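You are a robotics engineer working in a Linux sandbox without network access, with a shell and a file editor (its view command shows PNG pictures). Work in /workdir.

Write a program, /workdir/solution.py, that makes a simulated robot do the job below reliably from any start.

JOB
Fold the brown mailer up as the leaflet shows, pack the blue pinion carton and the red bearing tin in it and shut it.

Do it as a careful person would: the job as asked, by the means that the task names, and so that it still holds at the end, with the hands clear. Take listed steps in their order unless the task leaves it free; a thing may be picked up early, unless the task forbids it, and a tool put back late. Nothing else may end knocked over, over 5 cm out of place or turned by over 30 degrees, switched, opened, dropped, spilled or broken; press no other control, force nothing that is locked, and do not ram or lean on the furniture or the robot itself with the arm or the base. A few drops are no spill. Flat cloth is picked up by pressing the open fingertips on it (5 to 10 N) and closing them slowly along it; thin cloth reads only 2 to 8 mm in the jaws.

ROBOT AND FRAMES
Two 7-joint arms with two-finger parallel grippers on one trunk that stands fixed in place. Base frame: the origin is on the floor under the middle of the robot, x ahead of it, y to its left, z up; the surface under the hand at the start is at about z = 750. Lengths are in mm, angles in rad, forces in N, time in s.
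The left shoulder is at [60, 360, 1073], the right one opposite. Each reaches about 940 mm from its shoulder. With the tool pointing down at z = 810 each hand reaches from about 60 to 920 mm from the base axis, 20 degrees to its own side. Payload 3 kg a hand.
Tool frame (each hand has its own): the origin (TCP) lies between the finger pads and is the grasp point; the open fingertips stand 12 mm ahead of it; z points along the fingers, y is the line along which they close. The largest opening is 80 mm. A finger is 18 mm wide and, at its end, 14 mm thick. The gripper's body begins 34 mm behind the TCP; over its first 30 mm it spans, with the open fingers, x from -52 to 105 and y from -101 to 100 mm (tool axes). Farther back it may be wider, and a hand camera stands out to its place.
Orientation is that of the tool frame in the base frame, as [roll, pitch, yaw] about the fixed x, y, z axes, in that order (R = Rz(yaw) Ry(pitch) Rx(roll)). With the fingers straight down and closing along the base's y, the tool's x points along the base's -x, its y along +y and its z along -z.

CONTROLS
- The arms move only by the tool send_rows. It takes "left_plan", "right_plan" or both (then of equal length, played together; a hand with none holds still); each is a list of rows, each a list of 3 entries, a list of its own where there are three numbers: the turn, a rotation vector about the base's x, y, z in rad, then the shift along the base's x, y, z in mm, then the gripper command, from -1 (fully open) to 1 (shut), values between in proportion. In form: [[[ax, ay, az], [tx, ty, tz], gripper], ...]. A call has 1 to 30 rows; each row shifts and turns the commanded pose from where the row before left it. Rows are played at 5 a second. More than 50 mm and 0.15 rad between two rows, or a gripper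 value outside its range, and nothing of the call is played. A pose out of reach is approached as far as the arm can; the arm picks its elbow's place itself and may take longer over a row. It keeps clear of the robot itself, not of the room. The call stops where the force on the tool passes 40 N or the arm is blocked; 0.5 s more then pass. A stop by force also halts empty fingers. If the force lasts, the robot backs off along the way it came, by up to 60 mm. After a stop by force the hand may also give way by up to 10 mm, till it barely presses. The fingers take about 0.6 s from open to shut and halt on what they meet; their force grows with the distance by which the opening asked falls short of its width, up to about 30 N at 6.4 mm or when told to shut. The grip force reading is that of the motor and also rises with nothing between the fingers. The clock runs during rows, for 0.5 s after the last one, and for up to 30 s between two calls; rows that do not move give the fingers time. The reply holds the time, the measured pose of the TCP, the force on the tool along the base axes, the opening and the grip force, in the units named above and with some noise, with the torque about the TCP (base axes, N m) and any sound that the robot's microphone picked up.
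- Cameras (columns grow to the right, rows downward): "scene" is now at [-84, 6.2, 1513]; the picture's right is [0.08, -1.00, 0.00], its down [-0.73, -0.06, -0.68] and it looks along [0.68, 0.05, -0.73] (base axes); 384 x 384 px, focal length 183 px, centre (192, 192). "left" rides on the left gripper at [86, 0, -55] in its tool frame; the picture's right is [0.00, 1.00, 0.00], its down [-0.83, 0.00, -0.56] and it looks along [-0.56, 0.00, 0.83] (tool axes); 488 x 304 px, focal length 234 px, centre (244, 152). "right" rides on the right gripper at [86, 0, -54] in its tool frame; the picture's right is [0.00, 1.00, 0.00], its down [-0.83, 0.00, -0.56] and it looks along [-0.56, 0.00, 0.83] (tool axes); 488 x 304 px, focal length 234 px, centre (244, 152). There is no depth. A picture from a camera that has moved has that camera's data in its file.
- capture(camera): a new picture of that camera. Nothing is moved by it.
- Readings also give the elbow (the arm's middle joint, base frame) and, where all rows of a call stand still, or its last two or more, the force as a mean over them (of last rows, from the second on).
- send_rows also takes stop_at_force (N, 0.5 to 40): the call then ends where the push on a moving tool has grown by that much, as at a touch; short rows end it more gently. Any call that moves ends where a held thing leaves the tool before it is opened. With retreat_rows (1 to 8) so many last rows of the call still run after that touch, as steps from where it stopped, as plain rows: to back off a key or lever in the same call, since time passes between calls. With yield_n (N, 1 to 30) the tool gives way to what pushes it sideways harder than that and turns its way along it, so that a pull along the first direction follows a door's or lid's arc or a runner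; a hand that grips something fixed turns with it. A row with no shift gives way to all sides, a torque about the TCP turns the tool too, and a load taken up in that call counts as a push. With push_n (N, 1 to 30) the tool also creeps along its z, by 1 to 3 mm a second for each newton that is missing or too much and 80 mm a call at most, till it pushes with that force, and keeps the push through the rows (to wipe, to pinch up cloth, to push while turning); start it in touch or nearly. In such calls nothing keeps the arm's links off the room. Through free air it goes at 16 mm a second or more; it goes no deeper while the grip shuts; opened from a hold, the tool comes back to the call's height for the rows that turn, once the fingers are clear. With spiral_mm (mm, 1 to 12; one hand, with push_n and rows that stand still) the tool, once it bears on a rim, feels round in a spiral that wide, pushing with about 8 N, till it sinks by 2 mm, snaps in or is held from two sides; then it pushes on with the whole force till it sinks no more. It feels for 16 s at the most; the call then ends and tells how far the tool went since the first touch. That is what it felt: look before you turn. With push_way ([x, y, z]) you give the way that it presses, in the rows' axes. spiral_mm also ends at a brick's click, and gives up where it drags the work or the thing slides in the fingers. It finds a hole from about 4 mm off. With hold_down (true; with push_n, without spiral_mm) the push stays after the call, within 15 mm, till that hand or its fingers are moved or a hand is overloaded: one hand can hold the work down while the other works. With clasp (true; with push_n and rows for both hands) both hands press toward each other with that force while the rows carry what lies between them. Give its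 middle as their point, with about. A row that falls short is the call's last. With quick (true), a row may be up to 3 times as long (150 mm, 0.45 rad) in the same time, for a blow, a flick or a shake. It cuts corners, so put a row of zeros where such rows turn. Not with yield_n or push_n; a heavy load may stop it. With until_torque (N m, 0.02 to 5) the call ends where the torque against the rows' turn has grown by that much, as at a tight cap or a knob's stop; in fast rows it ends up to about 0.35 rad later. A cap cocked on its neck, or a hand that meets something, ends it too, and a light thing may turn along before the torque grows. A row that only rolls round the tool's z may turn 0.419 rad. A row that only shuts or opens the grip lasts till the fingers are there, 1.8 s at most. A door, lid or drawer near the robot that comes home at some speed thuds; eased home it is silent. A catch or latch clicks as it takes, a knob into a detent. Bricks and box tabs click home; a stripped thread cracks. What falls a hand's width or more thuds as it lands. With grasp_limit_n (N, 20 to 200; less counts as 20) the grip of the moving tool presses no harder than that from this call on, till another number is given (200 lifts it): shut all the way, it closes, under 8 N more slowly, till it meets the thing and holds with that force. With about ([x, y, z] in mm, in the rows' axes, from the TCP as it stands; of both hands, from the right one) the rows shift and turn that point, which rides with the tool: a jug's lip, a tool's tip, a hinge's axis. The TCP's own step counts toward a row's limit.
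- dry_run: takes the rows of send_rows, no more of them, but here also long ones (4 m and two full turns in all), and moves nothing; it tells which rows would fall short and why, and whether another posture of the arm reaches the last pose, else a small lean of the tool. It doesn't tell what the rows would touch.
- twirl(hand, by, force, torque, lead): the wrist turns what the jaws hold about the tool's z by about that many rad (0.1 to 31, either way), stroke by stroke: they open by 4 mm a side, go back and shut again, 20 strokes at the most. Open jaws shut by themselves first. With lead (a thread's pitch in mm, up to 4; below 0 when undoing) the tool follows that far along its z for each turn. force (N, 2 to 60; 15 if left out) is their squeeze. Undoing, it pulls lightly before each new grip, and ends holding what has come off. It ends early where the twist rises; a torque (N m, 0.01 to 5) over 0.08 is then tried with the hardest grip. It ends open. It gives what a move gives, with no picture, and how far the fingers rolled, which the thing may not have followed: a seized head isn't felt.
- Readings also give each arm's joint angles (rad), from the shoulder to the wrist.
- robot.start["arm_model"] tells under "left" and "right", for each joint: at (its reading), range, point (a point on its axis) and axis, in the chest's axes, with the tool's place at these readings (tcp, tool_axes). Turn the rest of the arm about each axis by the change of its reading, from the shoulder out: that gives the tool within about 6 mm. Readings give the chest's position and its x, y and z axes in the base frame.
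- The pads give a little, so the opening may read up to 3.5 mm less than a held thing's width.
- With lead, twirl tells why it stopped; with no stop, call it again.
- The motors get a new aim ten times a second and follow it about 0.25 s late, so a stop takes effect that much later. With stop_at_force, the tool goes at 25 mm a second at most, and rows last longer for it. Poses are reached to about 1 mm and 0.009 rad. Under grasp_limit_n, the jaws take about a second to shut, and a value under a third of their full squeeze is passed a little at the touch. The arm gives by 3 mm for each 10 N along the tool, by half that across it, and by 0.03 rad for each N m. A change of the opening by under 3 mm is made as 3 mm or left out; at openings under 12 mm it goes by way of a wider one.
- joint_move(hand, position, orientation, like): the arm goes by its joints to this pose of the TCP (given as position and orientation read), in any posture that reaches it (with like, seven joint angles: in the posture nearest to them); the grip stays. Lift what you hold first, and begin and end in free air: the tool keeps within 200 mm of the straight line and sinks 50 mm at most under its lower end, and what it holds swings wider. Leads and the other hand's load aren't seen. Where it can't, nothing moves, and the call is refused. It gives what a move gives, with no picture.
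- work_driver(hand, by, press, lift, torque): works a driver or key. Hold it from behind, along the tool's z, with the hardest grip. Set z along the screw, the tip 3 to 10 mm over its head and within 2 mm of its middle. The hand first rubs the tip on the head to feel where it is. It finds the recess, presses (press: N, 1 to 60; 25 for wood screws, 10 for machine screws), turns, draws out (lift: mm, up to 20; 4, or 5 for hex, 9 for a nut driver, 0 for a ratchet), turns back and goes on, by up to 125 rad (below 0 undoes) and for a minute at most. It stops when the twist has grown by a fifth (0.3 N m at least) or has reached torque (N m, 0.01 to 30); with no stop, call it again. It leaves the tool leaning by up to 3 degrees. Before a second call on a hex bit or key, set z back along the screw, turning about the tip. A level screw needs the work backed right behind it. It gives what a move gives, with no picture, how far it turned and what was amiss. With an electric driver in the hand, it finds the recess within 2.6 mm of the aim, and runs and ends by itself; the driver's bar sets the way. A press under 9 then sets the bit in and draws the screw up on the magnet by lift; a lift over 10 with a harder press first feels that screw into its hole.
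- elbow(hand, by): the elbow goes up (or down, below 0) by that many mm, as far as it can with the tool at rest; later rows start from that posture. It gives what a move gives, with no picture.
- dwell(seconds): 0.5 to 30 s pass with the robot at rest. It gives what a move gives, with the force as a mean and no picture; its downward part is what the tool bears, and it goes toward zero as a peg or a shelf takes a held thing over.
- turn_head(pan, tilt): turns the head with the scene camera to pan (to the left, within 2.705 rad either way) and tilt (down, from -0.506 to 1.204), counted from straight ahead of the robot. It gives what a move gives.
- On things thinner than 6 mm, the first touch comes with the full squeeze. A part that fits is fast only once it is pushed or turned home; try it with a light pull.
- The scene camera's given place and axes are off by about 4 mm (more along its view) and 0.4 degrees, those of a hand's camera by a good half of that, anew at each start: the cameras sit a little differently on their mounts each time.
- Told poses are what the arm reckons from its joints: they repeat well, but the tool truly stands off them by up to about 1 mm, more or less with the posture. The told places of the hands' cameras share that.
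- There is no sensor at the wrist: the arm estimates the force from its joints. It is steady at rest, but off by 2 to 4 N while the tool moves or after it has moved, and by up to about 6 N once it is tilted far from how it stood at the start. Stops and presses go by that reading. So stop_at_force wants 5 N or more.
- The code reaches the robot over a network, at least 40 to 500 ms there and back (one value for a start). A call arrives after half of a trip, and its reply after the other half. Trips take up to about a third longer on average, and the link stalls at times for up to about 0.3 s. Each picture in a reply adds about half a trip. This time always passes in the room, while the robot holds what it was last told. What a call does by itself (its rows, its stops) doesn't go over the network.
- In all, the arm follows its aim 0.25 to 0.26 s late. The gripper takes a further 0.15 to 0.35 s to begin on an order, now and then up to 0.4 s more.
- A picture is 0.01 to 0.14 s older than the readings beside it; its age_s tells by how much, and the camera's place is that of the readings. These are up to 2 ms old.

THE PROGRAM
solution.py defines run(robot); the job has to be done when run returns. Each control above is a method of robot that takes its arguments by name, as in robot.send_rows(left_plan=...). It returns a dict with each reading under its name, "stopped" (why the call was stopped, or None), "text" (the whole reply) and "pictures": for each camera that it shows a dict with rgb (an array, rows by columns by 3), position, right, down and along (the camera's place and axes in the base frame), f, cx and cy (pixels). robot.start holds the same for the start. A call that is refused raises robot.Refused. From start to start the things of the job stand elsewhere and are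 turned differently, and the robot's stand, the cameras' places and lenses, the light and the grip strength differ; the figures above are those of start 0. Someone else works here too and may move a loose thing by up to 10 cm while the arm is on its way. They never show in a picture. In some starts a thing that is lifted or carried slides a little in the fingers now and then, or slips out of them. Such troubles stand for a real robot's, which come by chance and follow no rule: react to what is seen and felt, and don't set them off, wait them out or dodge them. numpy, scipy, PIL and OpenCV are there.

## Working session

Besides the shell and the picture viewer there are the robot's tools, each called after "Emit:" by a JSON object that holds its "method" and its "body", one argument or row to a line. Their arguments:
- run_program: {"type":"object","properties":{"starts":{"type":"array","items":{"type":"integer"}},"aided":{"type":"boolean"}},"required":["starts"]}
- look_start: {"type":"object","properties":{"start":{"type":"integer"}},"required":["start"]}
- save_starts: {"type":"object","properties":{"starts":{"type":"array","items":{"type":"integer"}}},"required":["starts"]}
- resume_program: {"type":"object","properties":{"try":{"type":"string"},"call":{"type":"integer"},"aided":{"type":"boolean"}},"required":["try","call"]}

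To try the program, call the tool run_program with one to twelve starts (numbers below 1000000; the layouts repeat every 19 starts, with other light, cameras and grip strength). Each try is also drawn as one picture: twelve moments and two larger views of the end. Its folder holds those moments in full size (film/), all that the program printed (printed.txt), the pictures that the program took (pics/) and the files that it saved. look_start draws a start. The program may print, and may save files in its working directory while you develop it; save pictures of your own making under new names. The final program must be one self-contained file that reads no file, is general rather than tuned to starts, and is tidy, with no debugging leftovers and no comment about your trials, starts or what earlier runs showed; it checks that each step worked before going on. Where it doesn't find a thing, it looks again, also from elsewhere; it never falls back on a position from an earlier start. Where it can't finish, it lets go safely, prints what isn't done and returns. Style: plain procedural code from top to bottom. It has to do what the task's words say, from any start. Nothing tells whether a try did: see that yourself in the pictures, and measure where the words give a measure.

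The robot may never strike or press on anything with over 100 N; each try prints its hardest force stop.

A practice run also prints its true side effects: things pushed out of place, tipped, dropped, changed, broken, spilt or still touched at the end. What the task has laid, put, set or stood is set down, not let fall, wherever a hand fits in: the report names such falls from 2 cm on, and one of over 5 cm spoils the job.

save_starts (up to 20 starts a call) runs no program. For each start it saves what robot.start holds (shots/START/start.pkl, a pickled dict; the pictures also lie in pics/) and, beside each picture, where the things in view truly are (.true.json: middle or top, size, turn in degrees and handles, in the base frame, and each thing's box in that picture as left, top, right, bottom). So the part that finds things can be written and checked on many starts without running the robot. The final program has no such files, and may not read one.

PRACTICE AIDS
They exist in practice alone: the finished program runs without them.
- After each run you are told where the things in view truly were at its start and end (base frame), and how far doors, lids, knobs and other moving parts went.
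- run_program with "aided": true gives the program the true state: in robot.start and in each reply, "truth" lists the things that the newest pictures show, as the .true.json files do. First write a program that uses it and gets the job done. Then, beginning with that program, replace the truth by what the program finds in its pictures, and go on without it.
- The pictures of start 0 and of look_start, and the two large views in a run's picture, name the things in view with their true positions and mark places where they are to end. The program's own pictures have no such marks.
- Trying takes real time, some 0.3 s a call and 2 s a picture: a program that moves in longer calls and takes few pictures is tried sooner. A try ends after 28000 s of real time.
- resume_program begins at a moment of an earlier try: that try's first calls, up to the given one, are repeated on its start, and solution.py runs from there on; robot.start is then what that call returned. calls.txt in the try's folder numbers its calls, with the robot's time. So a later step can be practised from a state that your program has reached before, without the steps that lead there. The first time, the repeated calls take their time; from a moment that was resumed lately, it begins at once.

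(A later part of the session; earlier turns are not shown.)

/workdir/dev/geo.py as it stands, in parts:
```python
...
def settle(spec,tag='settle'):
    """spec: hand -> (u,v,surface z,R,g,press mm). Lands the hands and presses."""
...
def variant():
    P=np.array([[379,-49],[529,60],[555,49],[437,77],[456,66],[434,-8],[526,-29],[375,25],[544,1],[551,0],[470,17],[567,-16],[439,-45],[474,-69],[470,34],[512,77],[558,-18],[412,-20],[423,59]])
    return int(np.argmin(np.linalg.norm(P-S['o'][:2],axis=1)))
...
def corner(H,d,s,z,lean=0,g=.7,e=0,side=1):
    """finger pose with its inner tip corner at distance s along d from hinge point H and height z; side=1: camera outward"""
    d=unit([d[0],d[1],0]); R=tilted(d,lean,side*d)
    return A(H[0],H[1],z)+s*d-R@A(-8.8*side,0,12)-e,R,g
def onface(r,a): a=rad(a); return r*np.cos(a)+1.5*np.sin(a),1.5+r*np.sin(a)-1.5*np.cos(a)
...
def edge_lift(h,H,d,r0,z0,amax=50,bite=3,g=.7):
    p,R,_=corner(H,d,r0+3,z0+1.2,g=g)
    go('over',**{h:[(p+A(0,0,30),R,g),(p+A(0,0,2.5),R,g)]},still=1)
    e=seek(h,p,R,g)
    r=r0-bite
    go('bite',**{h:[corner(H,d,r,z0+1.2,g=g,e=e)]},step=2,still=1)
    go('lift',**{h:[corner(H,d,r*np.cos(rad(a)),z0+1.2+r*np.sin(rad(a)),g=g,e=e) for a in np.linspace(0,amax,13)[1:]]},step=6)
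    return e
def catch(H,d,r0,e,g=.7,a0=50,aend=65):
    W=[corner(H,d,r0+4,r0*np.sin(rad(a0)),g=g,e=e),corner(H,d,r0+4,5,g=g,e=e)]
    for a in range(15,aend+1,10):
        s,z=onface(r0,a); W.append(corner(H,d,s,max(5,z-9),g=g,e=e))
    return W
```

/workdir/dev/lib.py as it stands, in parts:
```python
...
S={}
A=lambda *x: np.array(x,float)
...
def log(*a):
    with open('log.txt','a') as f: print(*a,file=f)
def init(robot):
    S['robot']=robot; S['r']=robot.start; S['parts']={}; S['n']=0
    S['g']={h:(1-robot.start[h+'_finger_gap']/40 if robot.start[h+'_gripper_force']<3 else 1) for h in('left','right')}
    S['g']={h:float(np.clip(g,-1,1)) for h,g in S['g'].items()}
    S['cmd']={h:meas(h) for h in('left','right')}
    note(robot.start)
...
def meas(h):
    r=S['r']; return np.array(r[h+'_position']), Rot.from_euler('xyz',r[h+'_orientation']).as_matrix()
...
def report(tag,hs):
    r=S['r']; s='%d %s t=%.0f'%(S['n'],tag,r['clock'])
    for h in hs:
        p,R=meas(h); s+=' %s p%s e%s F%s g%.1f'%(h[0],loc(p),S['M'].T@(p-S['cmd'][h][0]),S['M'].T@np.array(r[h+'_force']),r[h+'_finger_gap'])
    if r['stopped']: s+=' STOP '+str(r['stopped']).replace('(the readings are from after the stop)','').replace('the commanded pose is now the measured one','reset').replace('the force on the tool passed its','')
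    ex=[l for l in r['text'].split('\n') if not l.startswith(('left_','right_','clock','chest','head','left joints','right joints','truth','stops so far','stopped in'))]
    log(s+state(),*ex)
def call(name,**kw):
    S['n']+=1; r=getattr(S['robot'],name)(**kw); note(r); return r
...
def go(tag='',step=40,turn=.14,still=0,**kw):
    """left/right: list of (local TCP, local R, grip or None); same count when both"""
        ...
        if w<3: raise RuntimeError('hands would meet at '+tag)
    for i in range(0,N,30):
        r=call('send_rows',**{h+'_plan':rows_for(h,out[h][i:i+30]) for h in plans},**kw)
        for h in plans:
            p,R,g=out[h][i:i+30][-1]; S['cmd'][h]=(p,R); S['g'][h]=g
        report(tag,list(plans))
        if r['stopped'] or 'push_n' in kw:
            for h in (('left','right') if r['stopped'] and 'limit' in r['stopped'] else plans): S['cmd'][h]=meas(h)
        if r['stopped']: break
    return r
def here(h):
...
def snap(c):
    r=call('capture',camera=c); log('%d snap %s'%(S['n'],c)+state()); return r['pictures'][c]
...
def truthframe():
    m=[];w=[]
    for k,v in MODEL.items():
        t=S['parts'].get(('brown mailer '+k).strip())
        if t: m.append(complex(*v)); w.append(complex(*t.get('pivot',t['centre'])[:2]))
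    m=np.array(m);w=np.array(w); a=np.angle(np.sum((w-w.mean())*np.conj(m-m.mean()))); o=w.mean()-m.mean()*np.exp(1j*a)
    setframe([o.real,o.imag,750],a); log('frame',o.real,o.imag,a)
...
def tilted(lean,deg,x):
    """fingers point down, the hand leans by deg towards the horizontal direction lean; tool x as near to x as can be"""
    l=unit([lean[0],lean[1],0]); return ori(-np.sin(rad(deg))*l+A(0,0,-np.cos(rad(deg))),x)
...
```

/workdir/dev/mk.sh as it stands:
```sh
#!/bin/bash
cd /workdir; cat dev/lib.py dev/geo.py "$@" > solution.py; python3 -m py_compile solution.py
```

```bash
cd /workdir; python3 - <<'E'
s=open('/workdir/dev/lib.py').read()
s=s.replace("""        if r['stopped']: break
    return r""","""        if 'out of reach' in r['text']:
            for h in plans:
                if h+' hand out of reach' in r['text']: S['cmd'][h]=meas(h)
            break
        if r['stopped']: break
    return r""")
open('/workdir/dev/lib.py','w').write(s)
E
cat > dev/e9.py <<'E'

def run(robot):
    init(robot); truthframe(); var=variant(); g=.7
    Hd=tilted([0,-1],28,[0,-1,0]); L=tilted([0,1],0,[0,1,0])
    go('pre',right=[(A(0,-50,100),Hd,-.6)],left=[(A(0,230,150),L,g)])
    snap('left')
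    def hold(t): call('dwell',seconds=t); log('  held',t)
    if var in (5,12,13):
        settle({'right':(0,-30,3,Hd,-.6,8)})
        H,d,r0=(-76,80),(0,1),47.5
        e=edge_lift('left',H,d,r0,.3)
        go('catch',left=catch(H,d,r0,e),step=12)
        Q=lambda a,r=35: corner(H,d,*onface(r,a),lean=10,e=e)
        out=corner(H,d,42,32,lean=10,e=e)
        def cyc(amax,t):
            go('fold%d'%amax,left=[Q(a) for a in np.linspace(90,amax,5)],step=15)
            if t: hold(t)
            go('back',left=[Q(a) for a in np.linspace(amax,90,3)]+[out],step=25)
        if var==5:
            for t in [0,3,7,20,30]: cyc(130,t)
            hold(20); report('free',['left'])
        if var==12:
            for t in [0,0,0,0]: cyc(130,t)
            for t in [0,0]: cyc(170,t)
            go('fold',left=[Q(a) for a in np.linspace(90,170,5)],step=15)
            go('squash',left=[corner(H,d,-30,3,lean=0,e=e),corner(H,d,-15,3,lean=0,e=e)],step=2)
            go('back',left=[Q(a) for a in np.linspace(170,90,3)]+[out],step=25)
        if var==13:
            cyc(172,5)
            go('over',left=[corner(H,d,42,65,lean=10,e=e),corner(H,d,-55,65,lean=10,e=e),corner(H,d,-55,30,lean=10,e=e)],step=20)
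            for s,z,t in [(-5,30,0),(20,18,0),(20,4,0),(20,4,8)]:
                go('rev',left=[corner(H,d,-5,30,lean=0,e=e),corner(H,d,s,z,lean=0,e=e)],step=10,still=1)
                if t: hold(t)
                go('back',left=[corner(H,d,-5,30,lean=0,e=e),corner(H,d,-50,30,lean=0,e=e)],step=15,still=1)
    else:
        Hd=tilted([0,-1],25,[0,-1,0]); L=tilted([0,1],0,[-1,0,0])
        go('pre',right=[(A(0,-140,100),Hd,-.8)],left=[(A(-140,100,150),L,g)])
        settle({'right':(0,-135,3,Hd,-.8,9)})
        H,d,r0=(-51.5,35),(-1,0),60.5
        e=edge_lift('left',H,d,r0,0.3,bite=6)
        go('catch',left=catch(H,d,r0,e),step=12)
        Q=lambda a,r=45: corner(H,d,*onface(r,a),lean=10,e=e)
        out=corner(H,d,50,42,lean=10,e=e)
        for amax in [90,130,172]:
            go('fold%d'%amax,left=[Q(a) for a in np.linspace(90,amax,5)],step=12,still=3)
            go('back',left=[Q(a) for a in np.linspace(amax,90,3)]+[out],step=20,still=3)
        for r in [45,25,12,45]:
            go('r%d'%r,left=[Q(90,r),Q(120,r),Q(150,r)] if r==45 else [Q(150,r)],step=8,still=4)
        go('back',left=[Q(120),Q(90),out],step=20,still=3)
        snap('left')
E
dev/mk.sh dev/e9.py
```

```text
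(no output)
```

Emit:
{"method": "run_program", "body": {
  "starts": [5,12,13,16],
  "aided": true
}}

```text
start 5: the program ran to its end; ended at 130 s after 25 calls; force stops 0; side effects: spares mailer is still touched; picture: runs/012_start5/film.png
truly, at the start (base frame, mm): brown mailer middle [434.0, -8.0, 751.0], turned -94.0 degrees; blue pinion carton middle [538.0, 269.0, 759.0], turned 21.0 degrees; brown mailer inside top [438.0, -8.0, 753.0], turned -94.0 degrees; red bearing tin middle [535.0, -203.0, 758.0], turned -56.0 degrees; brown mailer left inner wall middle [447.0, 172.0, 751.0], turned to -0.0 degrees (shut 90.0, open 0.0); brown mailer left wall top middle [444.0, 140.0, 751.0], turned to -0.0 degrees (shut 90.0, open 0.0); brown mailer left back ear middle [521.0, 89.0, 751.0], turned to 0.0 degrees (shut 90.0, open 0.0); brown mailer left outer wall middle [442.0, 106.0, 751.0], turned to -0.0 degrees (shut 90.0, open 0.0); brown mailer left lid wing middle [603.0, 75.0, 751.0], turned to 0.0 degrees (shut 90.0, open 0.0); brown mailer right lid wing middle [589.0, -113.0, 751.0], turned to 0.0 degrees (shut 90.0, open 0.0); parts scale middle [665.0, -500.0, 759.0], turned -90.0 degrees; yellow club t-shirt middle [511.0, 462.0, 802.0], its own corners (two of the hem, then the upper outer ends) [[631.0, 483.0, 805.0], [628.0, 418.0, 800.0], [541.0, 391.0, 801.0], [545.0, 534.0, 803.0]], the middle of its top edge [636.0, 462.0, 799.0], 27% lying open; brown mailer right back ear middle [507.0, -116.0, 751.0], turned to 0.0 degrees (shut 90.0, open 0.0); brown mailer right inner wall middle [421.0, -188.0, 751.0], turned to -0.0 degrees (shut 90.0, open 0.0); brown mailer left front ear middle [361.0, 100.0, 751.0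], turned to -0.0 degrees (shut 90.0, open 0.0); folded yellow club t-shirt middle [531.0, 469.0, 781.0], turned -89.0 degrees
truly, at the end (base frame, mm): brown mailer middle [434.0, -8.0, 751.0], turned -94.0 degrees; blue pinion carton middle [538.0, 269.0, 759.0], turned 21.0 degrees; brown mailer inside top [438.0, -8.0, 753.0], turned -94.0 degrees; brown mailer left front ear middle [359.0, 82.0, 773.0], turned to 76.4 degrees (shut 90.0, open 0.0); brown mailer right outer wall middle [426.0, -122.0, 752.0], turned to 0.1 degrees (shut 90.0, open 0.0); brown mailer left wall top middle [444.0, 139.0, 752.0], turned to -0.0 degrees (shut 90.0, open 0.0); brown mailer front wall middle [353.0, -3.0, 751.0], turned to 0.0 degrees (shut 90.0, open 0.0); brown mailer left outer wall middle [442.0, 106.0, 752.0], turned to 0.0 degrees (shut 90.0, open 0.0); brown mailer back wall middle [516.0, -14.0, 751.0], turned to 0.0 degrees (shut 90.0, open 0.0); brown mailer left inner wall middle [446.0, 172.0, 752.0], turned to -0.0 degrees (shut 90.0, open 0.0); brown mailer right front ear middle [347.0, -105.0, 752.0], turned to 0.0 degrees (shut 90.0, open 0.0); brown mailer right back ear middle [507.0, -116.0, 752.0], turned to 0.0 degrees (shut 90.0, open 0.0); brown mailer right wall top middle [424.0, -156.0, 752.0], turned to -0.0 degrees (shut 90.0, open 0.0); brown mailer right inner wall middle [422.0, -189.0, 752.0], turned to -0.0 degrees (shut 90.0, open 0.0); brown mailer left back ear middle [521.0, 89.0, 752.0], turned to 0.0 degrees (shut 90.0, open 0.0); brown mailer lid middle [596.0, -19.0, 752.0], turned to -0.0 degrees (shut 90.0, open 0.0)
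truly, parts that move: brown mailer left inner wall turns from 90 (shut) to 0 (open) degrees: -0 at the start, -0 to -0 on the way, -0 at the end; brown mailer left wall top turns from 90 (shut) to 0 (open) degrees: -0 at the start, -0 to -0 on the way, -0 at the end; brown mailer left back ear turns from 90 (shut) to 0 (open) degrees: 0 at the start, 0 to 0 on the way, 0 at the end; brown mailer left outer wall turns from 90 (shut) to 0 (open) degrees: -0 at the start, -0 to -0 on the way, 0 at the end; brown mailer left lid wing turns from 90 (shut) to 0 (open) degrees: 0 at the start, 0 to 0 on the way, 0 at the end; brown mailer right lid wing turns from 90 (shut) to 0 (open) degrees: 0 at the start, 0 to 0 on the way, 0 at the end; brown mailer right back ear turns from 90 (shut) to 0 (open) degrees: 0 at the start, 0 to 0 on the way, 0 at the end; brown mailer right inner wall turns from 90 (shut) to 0 (open) degrees: -0 at the start, -0 to -0 on the way, -0 at the end

start 12: the program ran to its end; ended at 51 s after 26 calls; force stops 0; side effects: spares mailer is still touched; picture: runs/012_start12/film.png
truly, at the start (base frame, mm): brown mailer middle [439.0, -45.0, 751.0], turned -79.0 degrees; blue pinion carton middle [525.0, 243.0, 759.0], turned -1.0 degrees; brown mailer inside top [443.0, -44.0, 753.0], turned -79.0 degrees; red bearing tin middle [568.0, -238.0, 758.0], turned -78.0 degrees; brown mailer right inner wall middle [473.0, -222.0, 751.0], turned to -0.0 degrees (shut 90.0, open 0.0); brown mailer right wall top middle [467.0, -190.0, 751.0], turned to -0.0 degrees (shut 90.0, open 0.0); brown mailer right outer wall middle [461.0, -157.0, 751.0], turned to -0.0 degrees (shut 90.0, open 0.0); brown mailer right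 back ear middle [538.0, -130.0, 751.0], turned to 0.0 degrees (shut 90.0, open 0.0); brown mailer left lid wing middle [580.0, 79.0, 751.0], turned to 0.0 degrees (shut 90.0, open 0.0); brown mailer right lid wing middle [616.0, -106.0, 751.0], turned to 0.0 degrees (shut 90.0, open 0.0); brown mailer right front ear middle [379.0, -161.0, 751.0], turned to -0.0 degrees (shut 90.0, open 0.0); yellow club t-shirt middle [511.0, 412.0, 802.0], its own corners (two of the hem, then the upper outer ends) [[631.0, 433.0, 805.0], [628.0, 368.0, 800.0], [541.0, 341.0, 801.0], [545.0, 484.0, 803.0]], the middle of its top edge [636.0, 412.0, 799.0], 27% lying open; brown mailer left back ear middle [498.0, 71.0, 751.0], turned to 0.0 degrees (shut 90.0, open 0.0); brown mailer back wall middle [520.0, -29.0, 751.0], turned to -0.0 degrees (shut 90.0, open 0.0); folded yellow club t-shirt middle [531.0, 419.0, 781.0], turned -89.0 degrees; mailer leaflet middle [870.0, 95.0, 883.0], turned -91.0 degrees
truly, at the end (base frame, mm): brown mailer middle [440.0, -45.0, 751.0], turned -79.0 degrees; blue pinion carton middle [525.0, 243.0, 759.0], turned -1.0 degrees; brown mailer inside top [444.0, -44.0, 753.0], turned -79.0 degrees; brown mailer left front ear middle [346.0, 13.0, 774.0], turned to 100.3 degrees (shut 90.0, open 0.0); brown mailer right outer wall middle [462.0, -157.0, 752.0], turned to 0.0 degrees (shut 90.0, open 0.0); brown mailer front wall middle [360.0, -61.0, 751.0], turned to 0.0 degrees (shut 90.0, open 0.0); brown mailer back wall middle [520.0, -29.0, 751.0], turned to 0.0 degrees (shut 90.0, open 0.0); brown mailer left wall top middle [411.0, 100.0, 752.0], turned to -0.0 degrees (shut 90.0, open 0.0); brown mailer left outer wall middle [417.0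, 67.0, 752.0], turned to 0.0 degrees (shut 90.0, open 0.0); brown mailer left inner wall middle [404.0, 132.0, 752.0], turned to -0.0 degrees (shut 90.0, open 0.0); brown mailer right back ear middle [539.0, -130.0, 752.0], turned to 0.0 degrees (shut 90.0, open 0.0); brown mailer right front ear middle [381.0, -161.0, 752.0], turned to 0.0 degrees (shut 90.0, open 0.0); brown mailer right wall top middle [469.0, -190.0, 752.0], turned to -0.0 degrees (shut 90.0, open 0.0); brown mailer right inner wall middle [475.0, -222.0, 752.0], turned to -0.0 degrees (shut 90.0, open 0.0); brown mailer left back ear middle [499.0, 71.0, 752.0], turned to 0.0 degrees (shut 90.0, open 0.0); brown mailer lid middle [599.0, -13.0, 752.0], turned to -0.0 degrees (shut 90.0, open 0.0)
truly, parts that move: brown mailer right inner wall turns from 90 (shut) to 0 (open) degrees: -0 at the start, -0 to -0 on the way, -0 at the end; brown mailer right wall top turns from 90 (shut) to 0 (open) degrees: -0 at the start, -0 to -0 on the way, -0 at the end; brown mailer right outer wall turns from 90 (shut) to 0 (open) degrees: -0 at the start, -0 to -0 on the way, 0 at the end; brown mailer right back ear turns from 90 (shut) to 0 (open) degrees: 0 at the start, 0 to 0 on the way, 0 at the end; brown mailer left lid wing turns from 90 (shut) to 0 (open) degrees: 0 at the start, 0 to 0 on the way, 0 at the end; brown mailer right lid wing turns from 90 (shut) to 0 (open) degrees: 0 at the start, 0 to 0 on the way, 0 at the end; brown mailer right front ear turns from 90 (shut) to 0 (open) degrees: -0 at the start, -0 to -0 on the way, 0 at the end; brown mailer left back ear turns from 90 (shut) to 0 (open) degrees: 0 at the start, 0 to 0 on the way, 0 at the end

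start 13: the program ran to its end; ended at 61 s after 24 calls; force stops 0; side effects: spares mailer is still touched; picture: runs/012_start13/film.png
truly, at the start (base frame, mm): brown mailer middle [474.0, -69.0, 751.0], turned -83.0 degrees; blue pinion carton middle [568.0, 216.0, 759.0], turned -15.0 degrees; brown mailer inside top [478.0, -68.0, 753.0], turned -83.0 degrees; red bearing tin middle [614.0, -249.0, 758.0], turned -67.0 degrees; brown mailer right inner wall middle [497.0, -248.0, 751.0], turned to -0.0 degrees (shut 90.0, open 0.0); brown mailer right wall top middle [492.0, -216.0, 751.0], turned to -0.0 degrees (shut 90.0, open 0.0); brown mailer left inner wall middle [451.0, 110.0, 751.0], turned to -0.0 degrees (shut 90.0, open 0.0); brown mailer right outer wall middle [488.0, -182.0, 751.0], turned to -0.0 degrees (shut 90.0, open 0.0); brown mailer left wall top middle [455.0, 78.0, 751.0], turned to -0.0 degrees (shut 90.0, open 0.0); brown mailer right back ear middle [567.0, -160.0, 751.0], turned to 0.0 degrees (shut 90.0, open 0.0); yellow club t-shirt middle [561.0, 412.0, 802.0], its own corners (two of the hem, then the upper outer ends) [[681.0, 433.0, 805.0], [678.0, 368.0, 800.0], [591.0, 341.0, 801.0], [595.0, 484.0, 803.0]], the middle of its top edge [686.0, 412.0, 799.0], 27% lying open; brown mailer left outer wall middle [459.0, 44.0, 751.0], turned to -0.0 degrees (shut 90.0, open 0.0); brown mailer left back ear middle [541.0, 43.0, 751.0], turned to 0.0 degrees (shut 90.0, open 0.0); brown mailer right front ear middle [407.0, -181.0, 751.0], turned to -0.0 degrees (shut 90.0, open 0.0); instruction sheet middle [435.0, -450.0, 750.0], its own corners [[323.0, -387.0, 750.0], [338.0, -535.0, 750.0],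 [547.0, -513.0, 750.0], [532.0, -366.0, 750.0]], 100% lying open; brown mailer right lid wing middle [647.0, -142.0, 751.0], turned to 0.0 degrees (shut 90.0, open 0.0)
truly, at the end (base frame, mm): brown mailer middle [474.0, -69.0, 751.0], turned -83.0 degrees; blue pinion carton middle [568.0, 216.0, 759.0], turned -15.0 degrees; brown mailer inside top [478.0, -69.0, 753.0], turned -83.0 degrees; brown mailer front wall middle [393.0, -80.0, 751.0], turned to 0.0 degrees (shut 90.0, open 0.0); brown mailer left front ear middle [381.0, 20.0, 762.0], turned to 26.6 degrees (shut 90.0, open 0.0); brown mailer right outer wall middle [489.0, -182.0, 752.0], turned to 0.0 degrees (shut 90.0, open 0.0); brown mailer back wall middle [556.0, -59.0, 751.0], turned to 0.0 degrees (shut 90.0, open 0.0); brown mailer right back ear middle [568.0, -160.0, 752.0], turned to 0.0 degrees (shut 90.0, open 0.0); brown mailer right front ear middle [408.0, -181.0, 752.0], turned to 0.0 degrees (shut 90.0, open 0.0); brown mailer left outer wall middle [460.0, 44.0, 752.0], turned to 0.0 degrees (shut 90.0, open 0.0); brown mailer right wall top middle [494.0, -216.0, 752.0], turned to -0.0 degrees (shut 90.0, open 0.0); brown mailer left wall top middle [455.0, 77.0, 752.0], turned to -0.0 degrees (shut 90.0, open 0.0); brown mailer right inner wall middle [498.0, -249.0, 752.0], turned to -0.0 degrees (shut 90.0, open 0.0); brown mailer left back ear middle [541.0, 43.0, 752.0], turned to 0.0 degrees (shut 90.0, open 0.0); brown mailer left inner wall middle [451.0, 110.0, 752.0], turned to -0.0 degrees (shut 90.0, open 0.0); brown mailer lid middle [635.0, -48.0, 752.0], turned to -0.0 degrees (shut 90.0, open 0.0)
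truly, parts that move: brown mailer right inner wall turns from 90 (shut) to 0 (open) degrees: -0 at the start, -0 to -0 on the way, -0 at the end; brown mailer right wall top turns from 90 (shut) to 0 (open) degrees: -0 at the start, -0 to -0 on the way, -0 at the end; brown mailer left inner wall turns from 90 (shut) to 0 (open) degrees: -0 at the start, -0 to -0 on the way, -0 at the end; brown mailer right outer wall turns from 90 (shut) to 0 (open) degrees: -0 at the start, -0 to -0 on the way, 0 at the end; brown mailer left wall top turns from 90 (shut) to 0 (open) degrees: -0 at the start, -0 to -0 on the way, -0 at the end; brown mailer right back ear turns from 90 (shut) to 0 (open) degrees: 0 at the start, 0 to 0 on the way, 0 at the end; brown mailer left outer wall turns from 90 (shut) to 0 (open) degrees: -0 at the start, -0 to -0 on the way, 0 at the end; brown mailer left back ear turns from 90 (shut) to 0 (open) degrees: 0 at the start, 0 to 0 on the way, 0 at the end

start 16: the program ran to its end; ended at 57 s after 23 calls; force stops 0; side effects: spares mailer right side is still touched; picture: runs/012_start16/film.png
truly, at the start (base frame, mm): brown mailer middle [558.0, -18.0, 751.0], turned -102.0 degrees; blue pinion carton middle [628.0, 243.0, 759.0], turned 1.0 degrees; brown mailer inside top [562.0, -19.0, 753.0], turned -102.0 degrees; red bearing tin middle [671.0, -253.0, 758.0], turned -74.0 degrees; brown mailer right inner wall middle [519.0, -195.0, 751.0], turned to -0.0 degrees (shut 90.0, open 0.0); brown mailer right wall top middle [526.0, -163.0, 751.0], turned to -0.0 degrees (shut 90.0, open 0.0); yellow club t-shirt middle [611.0, 412.0, 802.0], its own corners (two of the hem, then the upper outer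 ends) [[731.0, 433.0, 805.0], [728.0, 368.0, 800.0], [641.0, 341.0, 801.0], [645.0, 484.0, 803.0]], the middle of its top edge [736.0, 412.0, 799.0], 27% lying open; brown mailer right outer wall middle [533.0, -130.0, 751.0], turned to -0.0 degrees (shut 90.0, open 0.0); brown mailer right front ear middle [457.0, -101.0, 751.0], turned to -0.0 degrees (shut 90.0, open 0.0); brown mailer left inner wall middle [596.0, 158.0, 751.0], turned to -0.0 degrees (shut 90.0, open 0.0); folded yellow club t-shirt middle [631.0, 419.0, 781.0], turned -89.0 degrees; brown mailer left wall top middle [589.0, 126.0, 751.0], turned to -0.0 degrees (shut 90.0, open 0.0); instruction sheet middle [485.0, -450.0, 750.0], its own corners [[373.0, -387.0, 750.0], [388.0, -535.0, 750.0], [597.0, -513.0, 750.0], [582.0, -366.0, 750.0]], 100% lying open; brown mailer right back ear middle [615.0, -136.0, 751.0], turned to 0.0 degrees (shut 90.0, open 0.0); folded yellow club t-shirt middle [629.0, 411.0, 760.0], turned -91.0 degrees; brown mailer left front ear middle [501.0, 99.0, 751.0], turned to -0.0 degrees (shut 90.0, open 0.0)
truly, at the end (base frame, mm): brown mailer middle [573.0, -25.0, 752.0], turned -108.0 degrees; blue pinion carton middle [628.0, 243.0, 759.0], turned 1.0 degrees; brown mailer inside top [577.0, -27.0, 753.0], turned -108.0 degrees; red bearing tin middle [671.0, -253.0, 758.0], turned -74.0 degrees; brown mailer right wall top middle [528.0, -166.0, 751.0], turned to 2.0 degrees (shut 90.0, open 0.0); brown mailer right outer wall middle [539.0, -134.0, 751.0], turned to -0.1 degrees (shut 90.0, open 0.0); brown mailer right inner wall middle [518.0, -198.0, 753.0], turned to -0.0 degrees (shut 90.0, open 0.0); brown mailer front wall middle [495.0, -1.0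, 752.0], turned to 0.0 degrees (shut 90.0, open 0.0); brown mailer right front ear middle [465.0, -99.0, 752.0], turned to 0.5 degrees (shut 90.0, open 0.0); brown mailer right back ear middle [619.0, -147.0, 752.0], turned to 0.7 degrees (shut 90.0, open 0.0); brown mailer left front ear middle [527.0, 97.0, 752.0], turned to -0.0 degrees (shut 90.0, open 0.0); brown mailer back wall middle [651.0, -50.0, 752.0], turned to -0.0 degrees (shut 90.0, open 0.0); brown mailer left outer wall middle [608.0, 83.0, 752.0], turned to 0.2 degrees (shut 90.0, open 0.0); brown mailer right lid wing middle [699.0, -164.0, 752.0], turned to 1.4 degrees (shut 90.0, open 0.0); brown mailer left wall top middle [618.0, 116.0, 752.0], turned to -0.2 degrees (shut 90.0, open 0.0); brown mailer left inner wall middle [628.0, 147.0, 752.0], turned to -0.2 degrees (shut 90.0, open 0.0)
truly, parts that move: brown mailer right inner wall turns from 90 (shut) to 0 (open) degrees: -0 at the start, -0 to -0 on the way, -0 at the end; brown mailer right wall top turns from 90 (shut) to 0 (open) degrees: -0 at the start, -0 to 3.7 on the way, 2 at the end; brown mailer right outer wall turns from 90 (shut) to 0 (open) degrees: -0 at the start, -0.1 to 8.3 on the way, -0.1 at the end; brown mailer right front ear turns from 90 (shut) to 0 (open) degrees: -0 at the start, -0 to 5.1 on the way, 0.5 at the end; brown mailer left inner wall turns from 90 (shut) to 0 (open) degrees: -0 at the start, -0.3 to -0 on the way, -0.2 at the end; brown mailer left wall top turns from 90 (shut) to 0 (open) degrees: -0 at the start, -0.3 to -0 on the way, -0.2 at the end; brown mailer right back ear turns from 90 (shut) to 0 (open) degrees: 0 at the start, 0 to 6.5 on the way, 0.7 at the end; brown mailer left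 front ear turns from 90 (shut) to 0 (open) degrees: -0 at the start, -0.1 to -0 on the way, -0 at the end
```

```bash
cd /workdir; for d in $(ls -d runs/*|tail -4); do ls -l --time-style=full-iso $d/log.txt | cut -d' ' -f7,9; tail -n +8 $d/log.txt | sed -E 's/ l p\[[^]]*\] e\[[^]]*\]//; s/ g1[12]\.[0-9]//'; done
```

```text
21:16:51.092003581 runs/012_start12/log.txt
7 seek t=12 F[-0.2  1.  -0.9] | 0 -0 1 y0 t0
8 seek t=13 F[-0.2  1.  -1.1] | 0 -0 1 y0 t0
9 bite t=15 F[-1.1  8.8  1.4] | 0 -0 1 y0 t0
10 lift t=18 F[-2.   8.4  4.4] lfe=48 | 1 -1 1 y0 t0
11 catch t=21 F[-1.3  2.6  0.6] lfe=64 | 1 -1 1 y0 t0
12 fold130 t=23 F[-1.5  2.4 -0.7] lfe=129 | 1 -1 1 y0 t0
13 back t=25 F[-0.1  0.7 -0.5] lfe=65 | 1 -1 1 y0 t0
14 fold130 t=27 F[-0.5  2.8 -0.4] lfe=130 | 1 -1 1 y0 t0
15 back t=28 F[ 0.  -0.5 -0.9] lfe=69 | 1 -1 1 y0 t0
16 fold130 t=31 F[-0.7  3.4 -0.1] lfe=129 | 1 -1 1 y0 t0
17 back t=32 F[-0.9  1.  -1.3] lfe=71 | 1 -1 1 y0 t0
18 fold130 t=34 F[-0.4  2.3  0.5] lfe=130 | 1 -1 1 y0 t0
19 back t=36 F[-0.9  0.7 -1.2] lfe=72 | 1 -1 1 y0 t0
20 fold170 t=38 F[0.3 2.7 0.9] lfe=170 | 1 -1 1 y0 t0
21 back t=40 F[-0.8  0.2 -1. ] lfe=88 | 1 -1 1 y0 t0
22 fold170 t=42 F[ 0.4  1.1 -0.1] lfe=170 | 1 -1 1 y0 t0
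23 back t=44 F[-1.1  0.7 -2. ] lfe=92 | 1 -1 1 y0 t0
24 fold t=46 F[ 0.8  1.3 -0.5] lfe=169 | 1 -1 1 y0 t0
25 squash t=49 F[-0.7 -2.1  3.9] lfe=172 | 1 -1 1 y0 t0
26 back t=51 F[-0.6  0.2 -0.6] lfe=100 | 1 -1 1 y0 t0
21:17:06.469270911 runs/012_start13/log.txt
7 seek t=12 F[-1.2  0.1  0. ] | 0 -0 1 y-0 t0
8 seek t=14 F[-1.4 -0.1  0. ] | 0 -0 1 y-0 t0
9 bite t=15 F[-2.   6.3  3.4] | 0 -0 1 y-0 t0
10 lift t=18 F[-2.4  4.7  5.7] lfe=49 | 0 -0 1 y-0 t0
11 catch t=21 F[-1.1  1.2  1.7] lfe=64 | 0 -0 1 y-0 t0
12 fold172 t=23 F[-1.4  2.8  5.1] lfe=172 | 0 -0 1 y-0 t0
  held 5
14 back t=31 F[-0.5 -0.5  0.9] lfe=102 | 0 -0 1 y-0 t0
15 over t=33 F[-1.3 -0.1  0.1] lfe=102 | 0 -0 1 y-0 t0
16 rev t=35 F[-0.3 -2.8  1.1] lfe=62 | 0 -0 1 y-0 t0
17 back t=37 F[-0.9 -0.2  0.5] lfe=82 | 0 -0 1 y-0 t0
18 rev t=40 F[-1.7 -0.5  1.1] lfe=20 | 0 -0 1 y-0 t0
19 back t=42 F[-1.8  0.4  0.2] lfe=51 | 0 -0 1 y-0 t0
20 rev t=45 F[-2.1 -0.1  1.7] lfe=2 | 0 -0 1 y-0 t0
21 back t=47 F[-0.4  0.9  0. ] lfe=33 | 0 -0 1 y-0 t0
22 rev t=50 F[-1.4  0.2  0.6] lfe=2 | 0 -0 1 y-0 t0
  held 8
24 back t=61 F[-2.6  0.4 -0.3] lfe=27 | 0 -0 1 y-0 t0
21:16:51.948003617 runs/012_start16/log.txt
7 over t=14 F[0.1 1.9 0.3] rT=1 | -0 0 2 y0 t0
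8 seek t=16 F[0.5 1.  1.8] rT=1 | -0 0 2 y0 t0
9 bite t=18 F[-6.5  4.8  3.4] rT=1 | 3 -1 2 y-1 t0
10 lift t=21 F[-7.9  3.9 -1.3] F=15 B=1 rfe=5 rbe=6 rO=8 rT=4 rw=3 | 19 -6 21 y-6 t11
11 catch t=24 F[1.3 0.8 1. ] rbe=1 rT=2 rw=1 | 17 -4 2 y-6 t0
12 fold90 t=26 F[ 0.3  1.7 -0.4] rbe=1 rT=2 rw=1 | 17 -4 2 y-6 t0
13 back t=29 F[3.5 0.2 1. ] rbe=1 rT=2 rw=1 | 17 -4 2 y-6 t0
14 fold130 t=32 F[ 0.9  2.5 -0.5] rbe=1 rT=2 | 17 -4 2 y-6 t0
15 back t=35 F[3.1 1.8 1.1] rbe=1 rT=2 rw=1 | 17 -4 2 y-6 t0
16 fold172 t=39 F[0.5 2.5 1.3] rbe=1 rT=2 | 16 -3 2 y-6 t0
17 back t=42 F[ 1.7  0.1 -1.3] rbe=1 rT=2 rw=1 | 16 -3 2 y-6 t0
18 r45 t=46 F[-0.5  2.1  0.2] rbe=1 rT=2 | 16 -3 2 y-6 t0
19 r25 t=48 F[1.4 2.4 1.4] rbe=1 rT=2 | 16 -3 2 y-6 t0
20 r12 t=50 F[3.  2.  0.4] rbe=1 rT=2 rw=1 | 16 -3 2 y-6 t0
21 r45 t=54 F[ 1.   0.  -0.2] rbe=1 rT=2 | 16 -3 2 y-6 t0
22 back t=56 F[0.6 0.6 0.4] rbe=1 rT=2 rw=1 | 16 -3 2 y-6 t0
23 snap left rbe=1 rT=2 rw=1 | 16 -3 2 y-6 t0
21:18:27.298588995 runs/012_start5/log.txt
7 seek t=14 F[0.3 0.4 0.4] | 0 -0 1 y0 t0
8 bite t=16 F[0.8 5.6 0.3] | 0 -0 1 y0 t0
9 lift t=20 F[-2.8  7.9  6.1] lfe=49 | 0 -0 1 y0 t0
10 catch t=23 F[-0.1  1.6  0.6] lfe=64 | 0 -0 1 y0 t0
11 fold130 t=25 F[-0.8  1.6  0.6] lfe=129 | 0 -0 1 y0 t0
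12 back t=27 F[-0.3 -0.2  0.3] lfe=66 | 0 -0 1 y0 t0
13 fold130 t=30 F[-0.5  1.2  1.3] lfe=128 | 0 -0 1 y0 t0
  held 3
15 back t=36 F[-1.2  0.4 -0.8] lfe=74 | 0 -0 1 y0 t0
16 fold130 t=38 F[-0.5  2.   0.2] lfe=130 | 0 -0 1 y0 t0
  held 7
18 back t=48 F[-0.9 -1.  -0.5] lfe=76 | 0 -0 1 y0 t0
19 fold130 t=50 F[-0.1  2.8  0.6] lfe=129 | 0 -0 1 y0 t0
  held 20
21 back t=73 F[-0.2 -0.2 -0.5] lfe=76 | 0 -0 1 y0 t0
22 fold130 t=76 F[-1.   2.   0.7] lfe=128 | 0 -0 1 y0 t0
  held 30
24 back t=109 F[-0.8 -0.1  0. ] lfe=76 | 0 -0 1 y0 t0
  held 20
25 free t=130 F[-1.  -0.1 -0.4] lfe=76 | 0 -0 1 y0 t0
```

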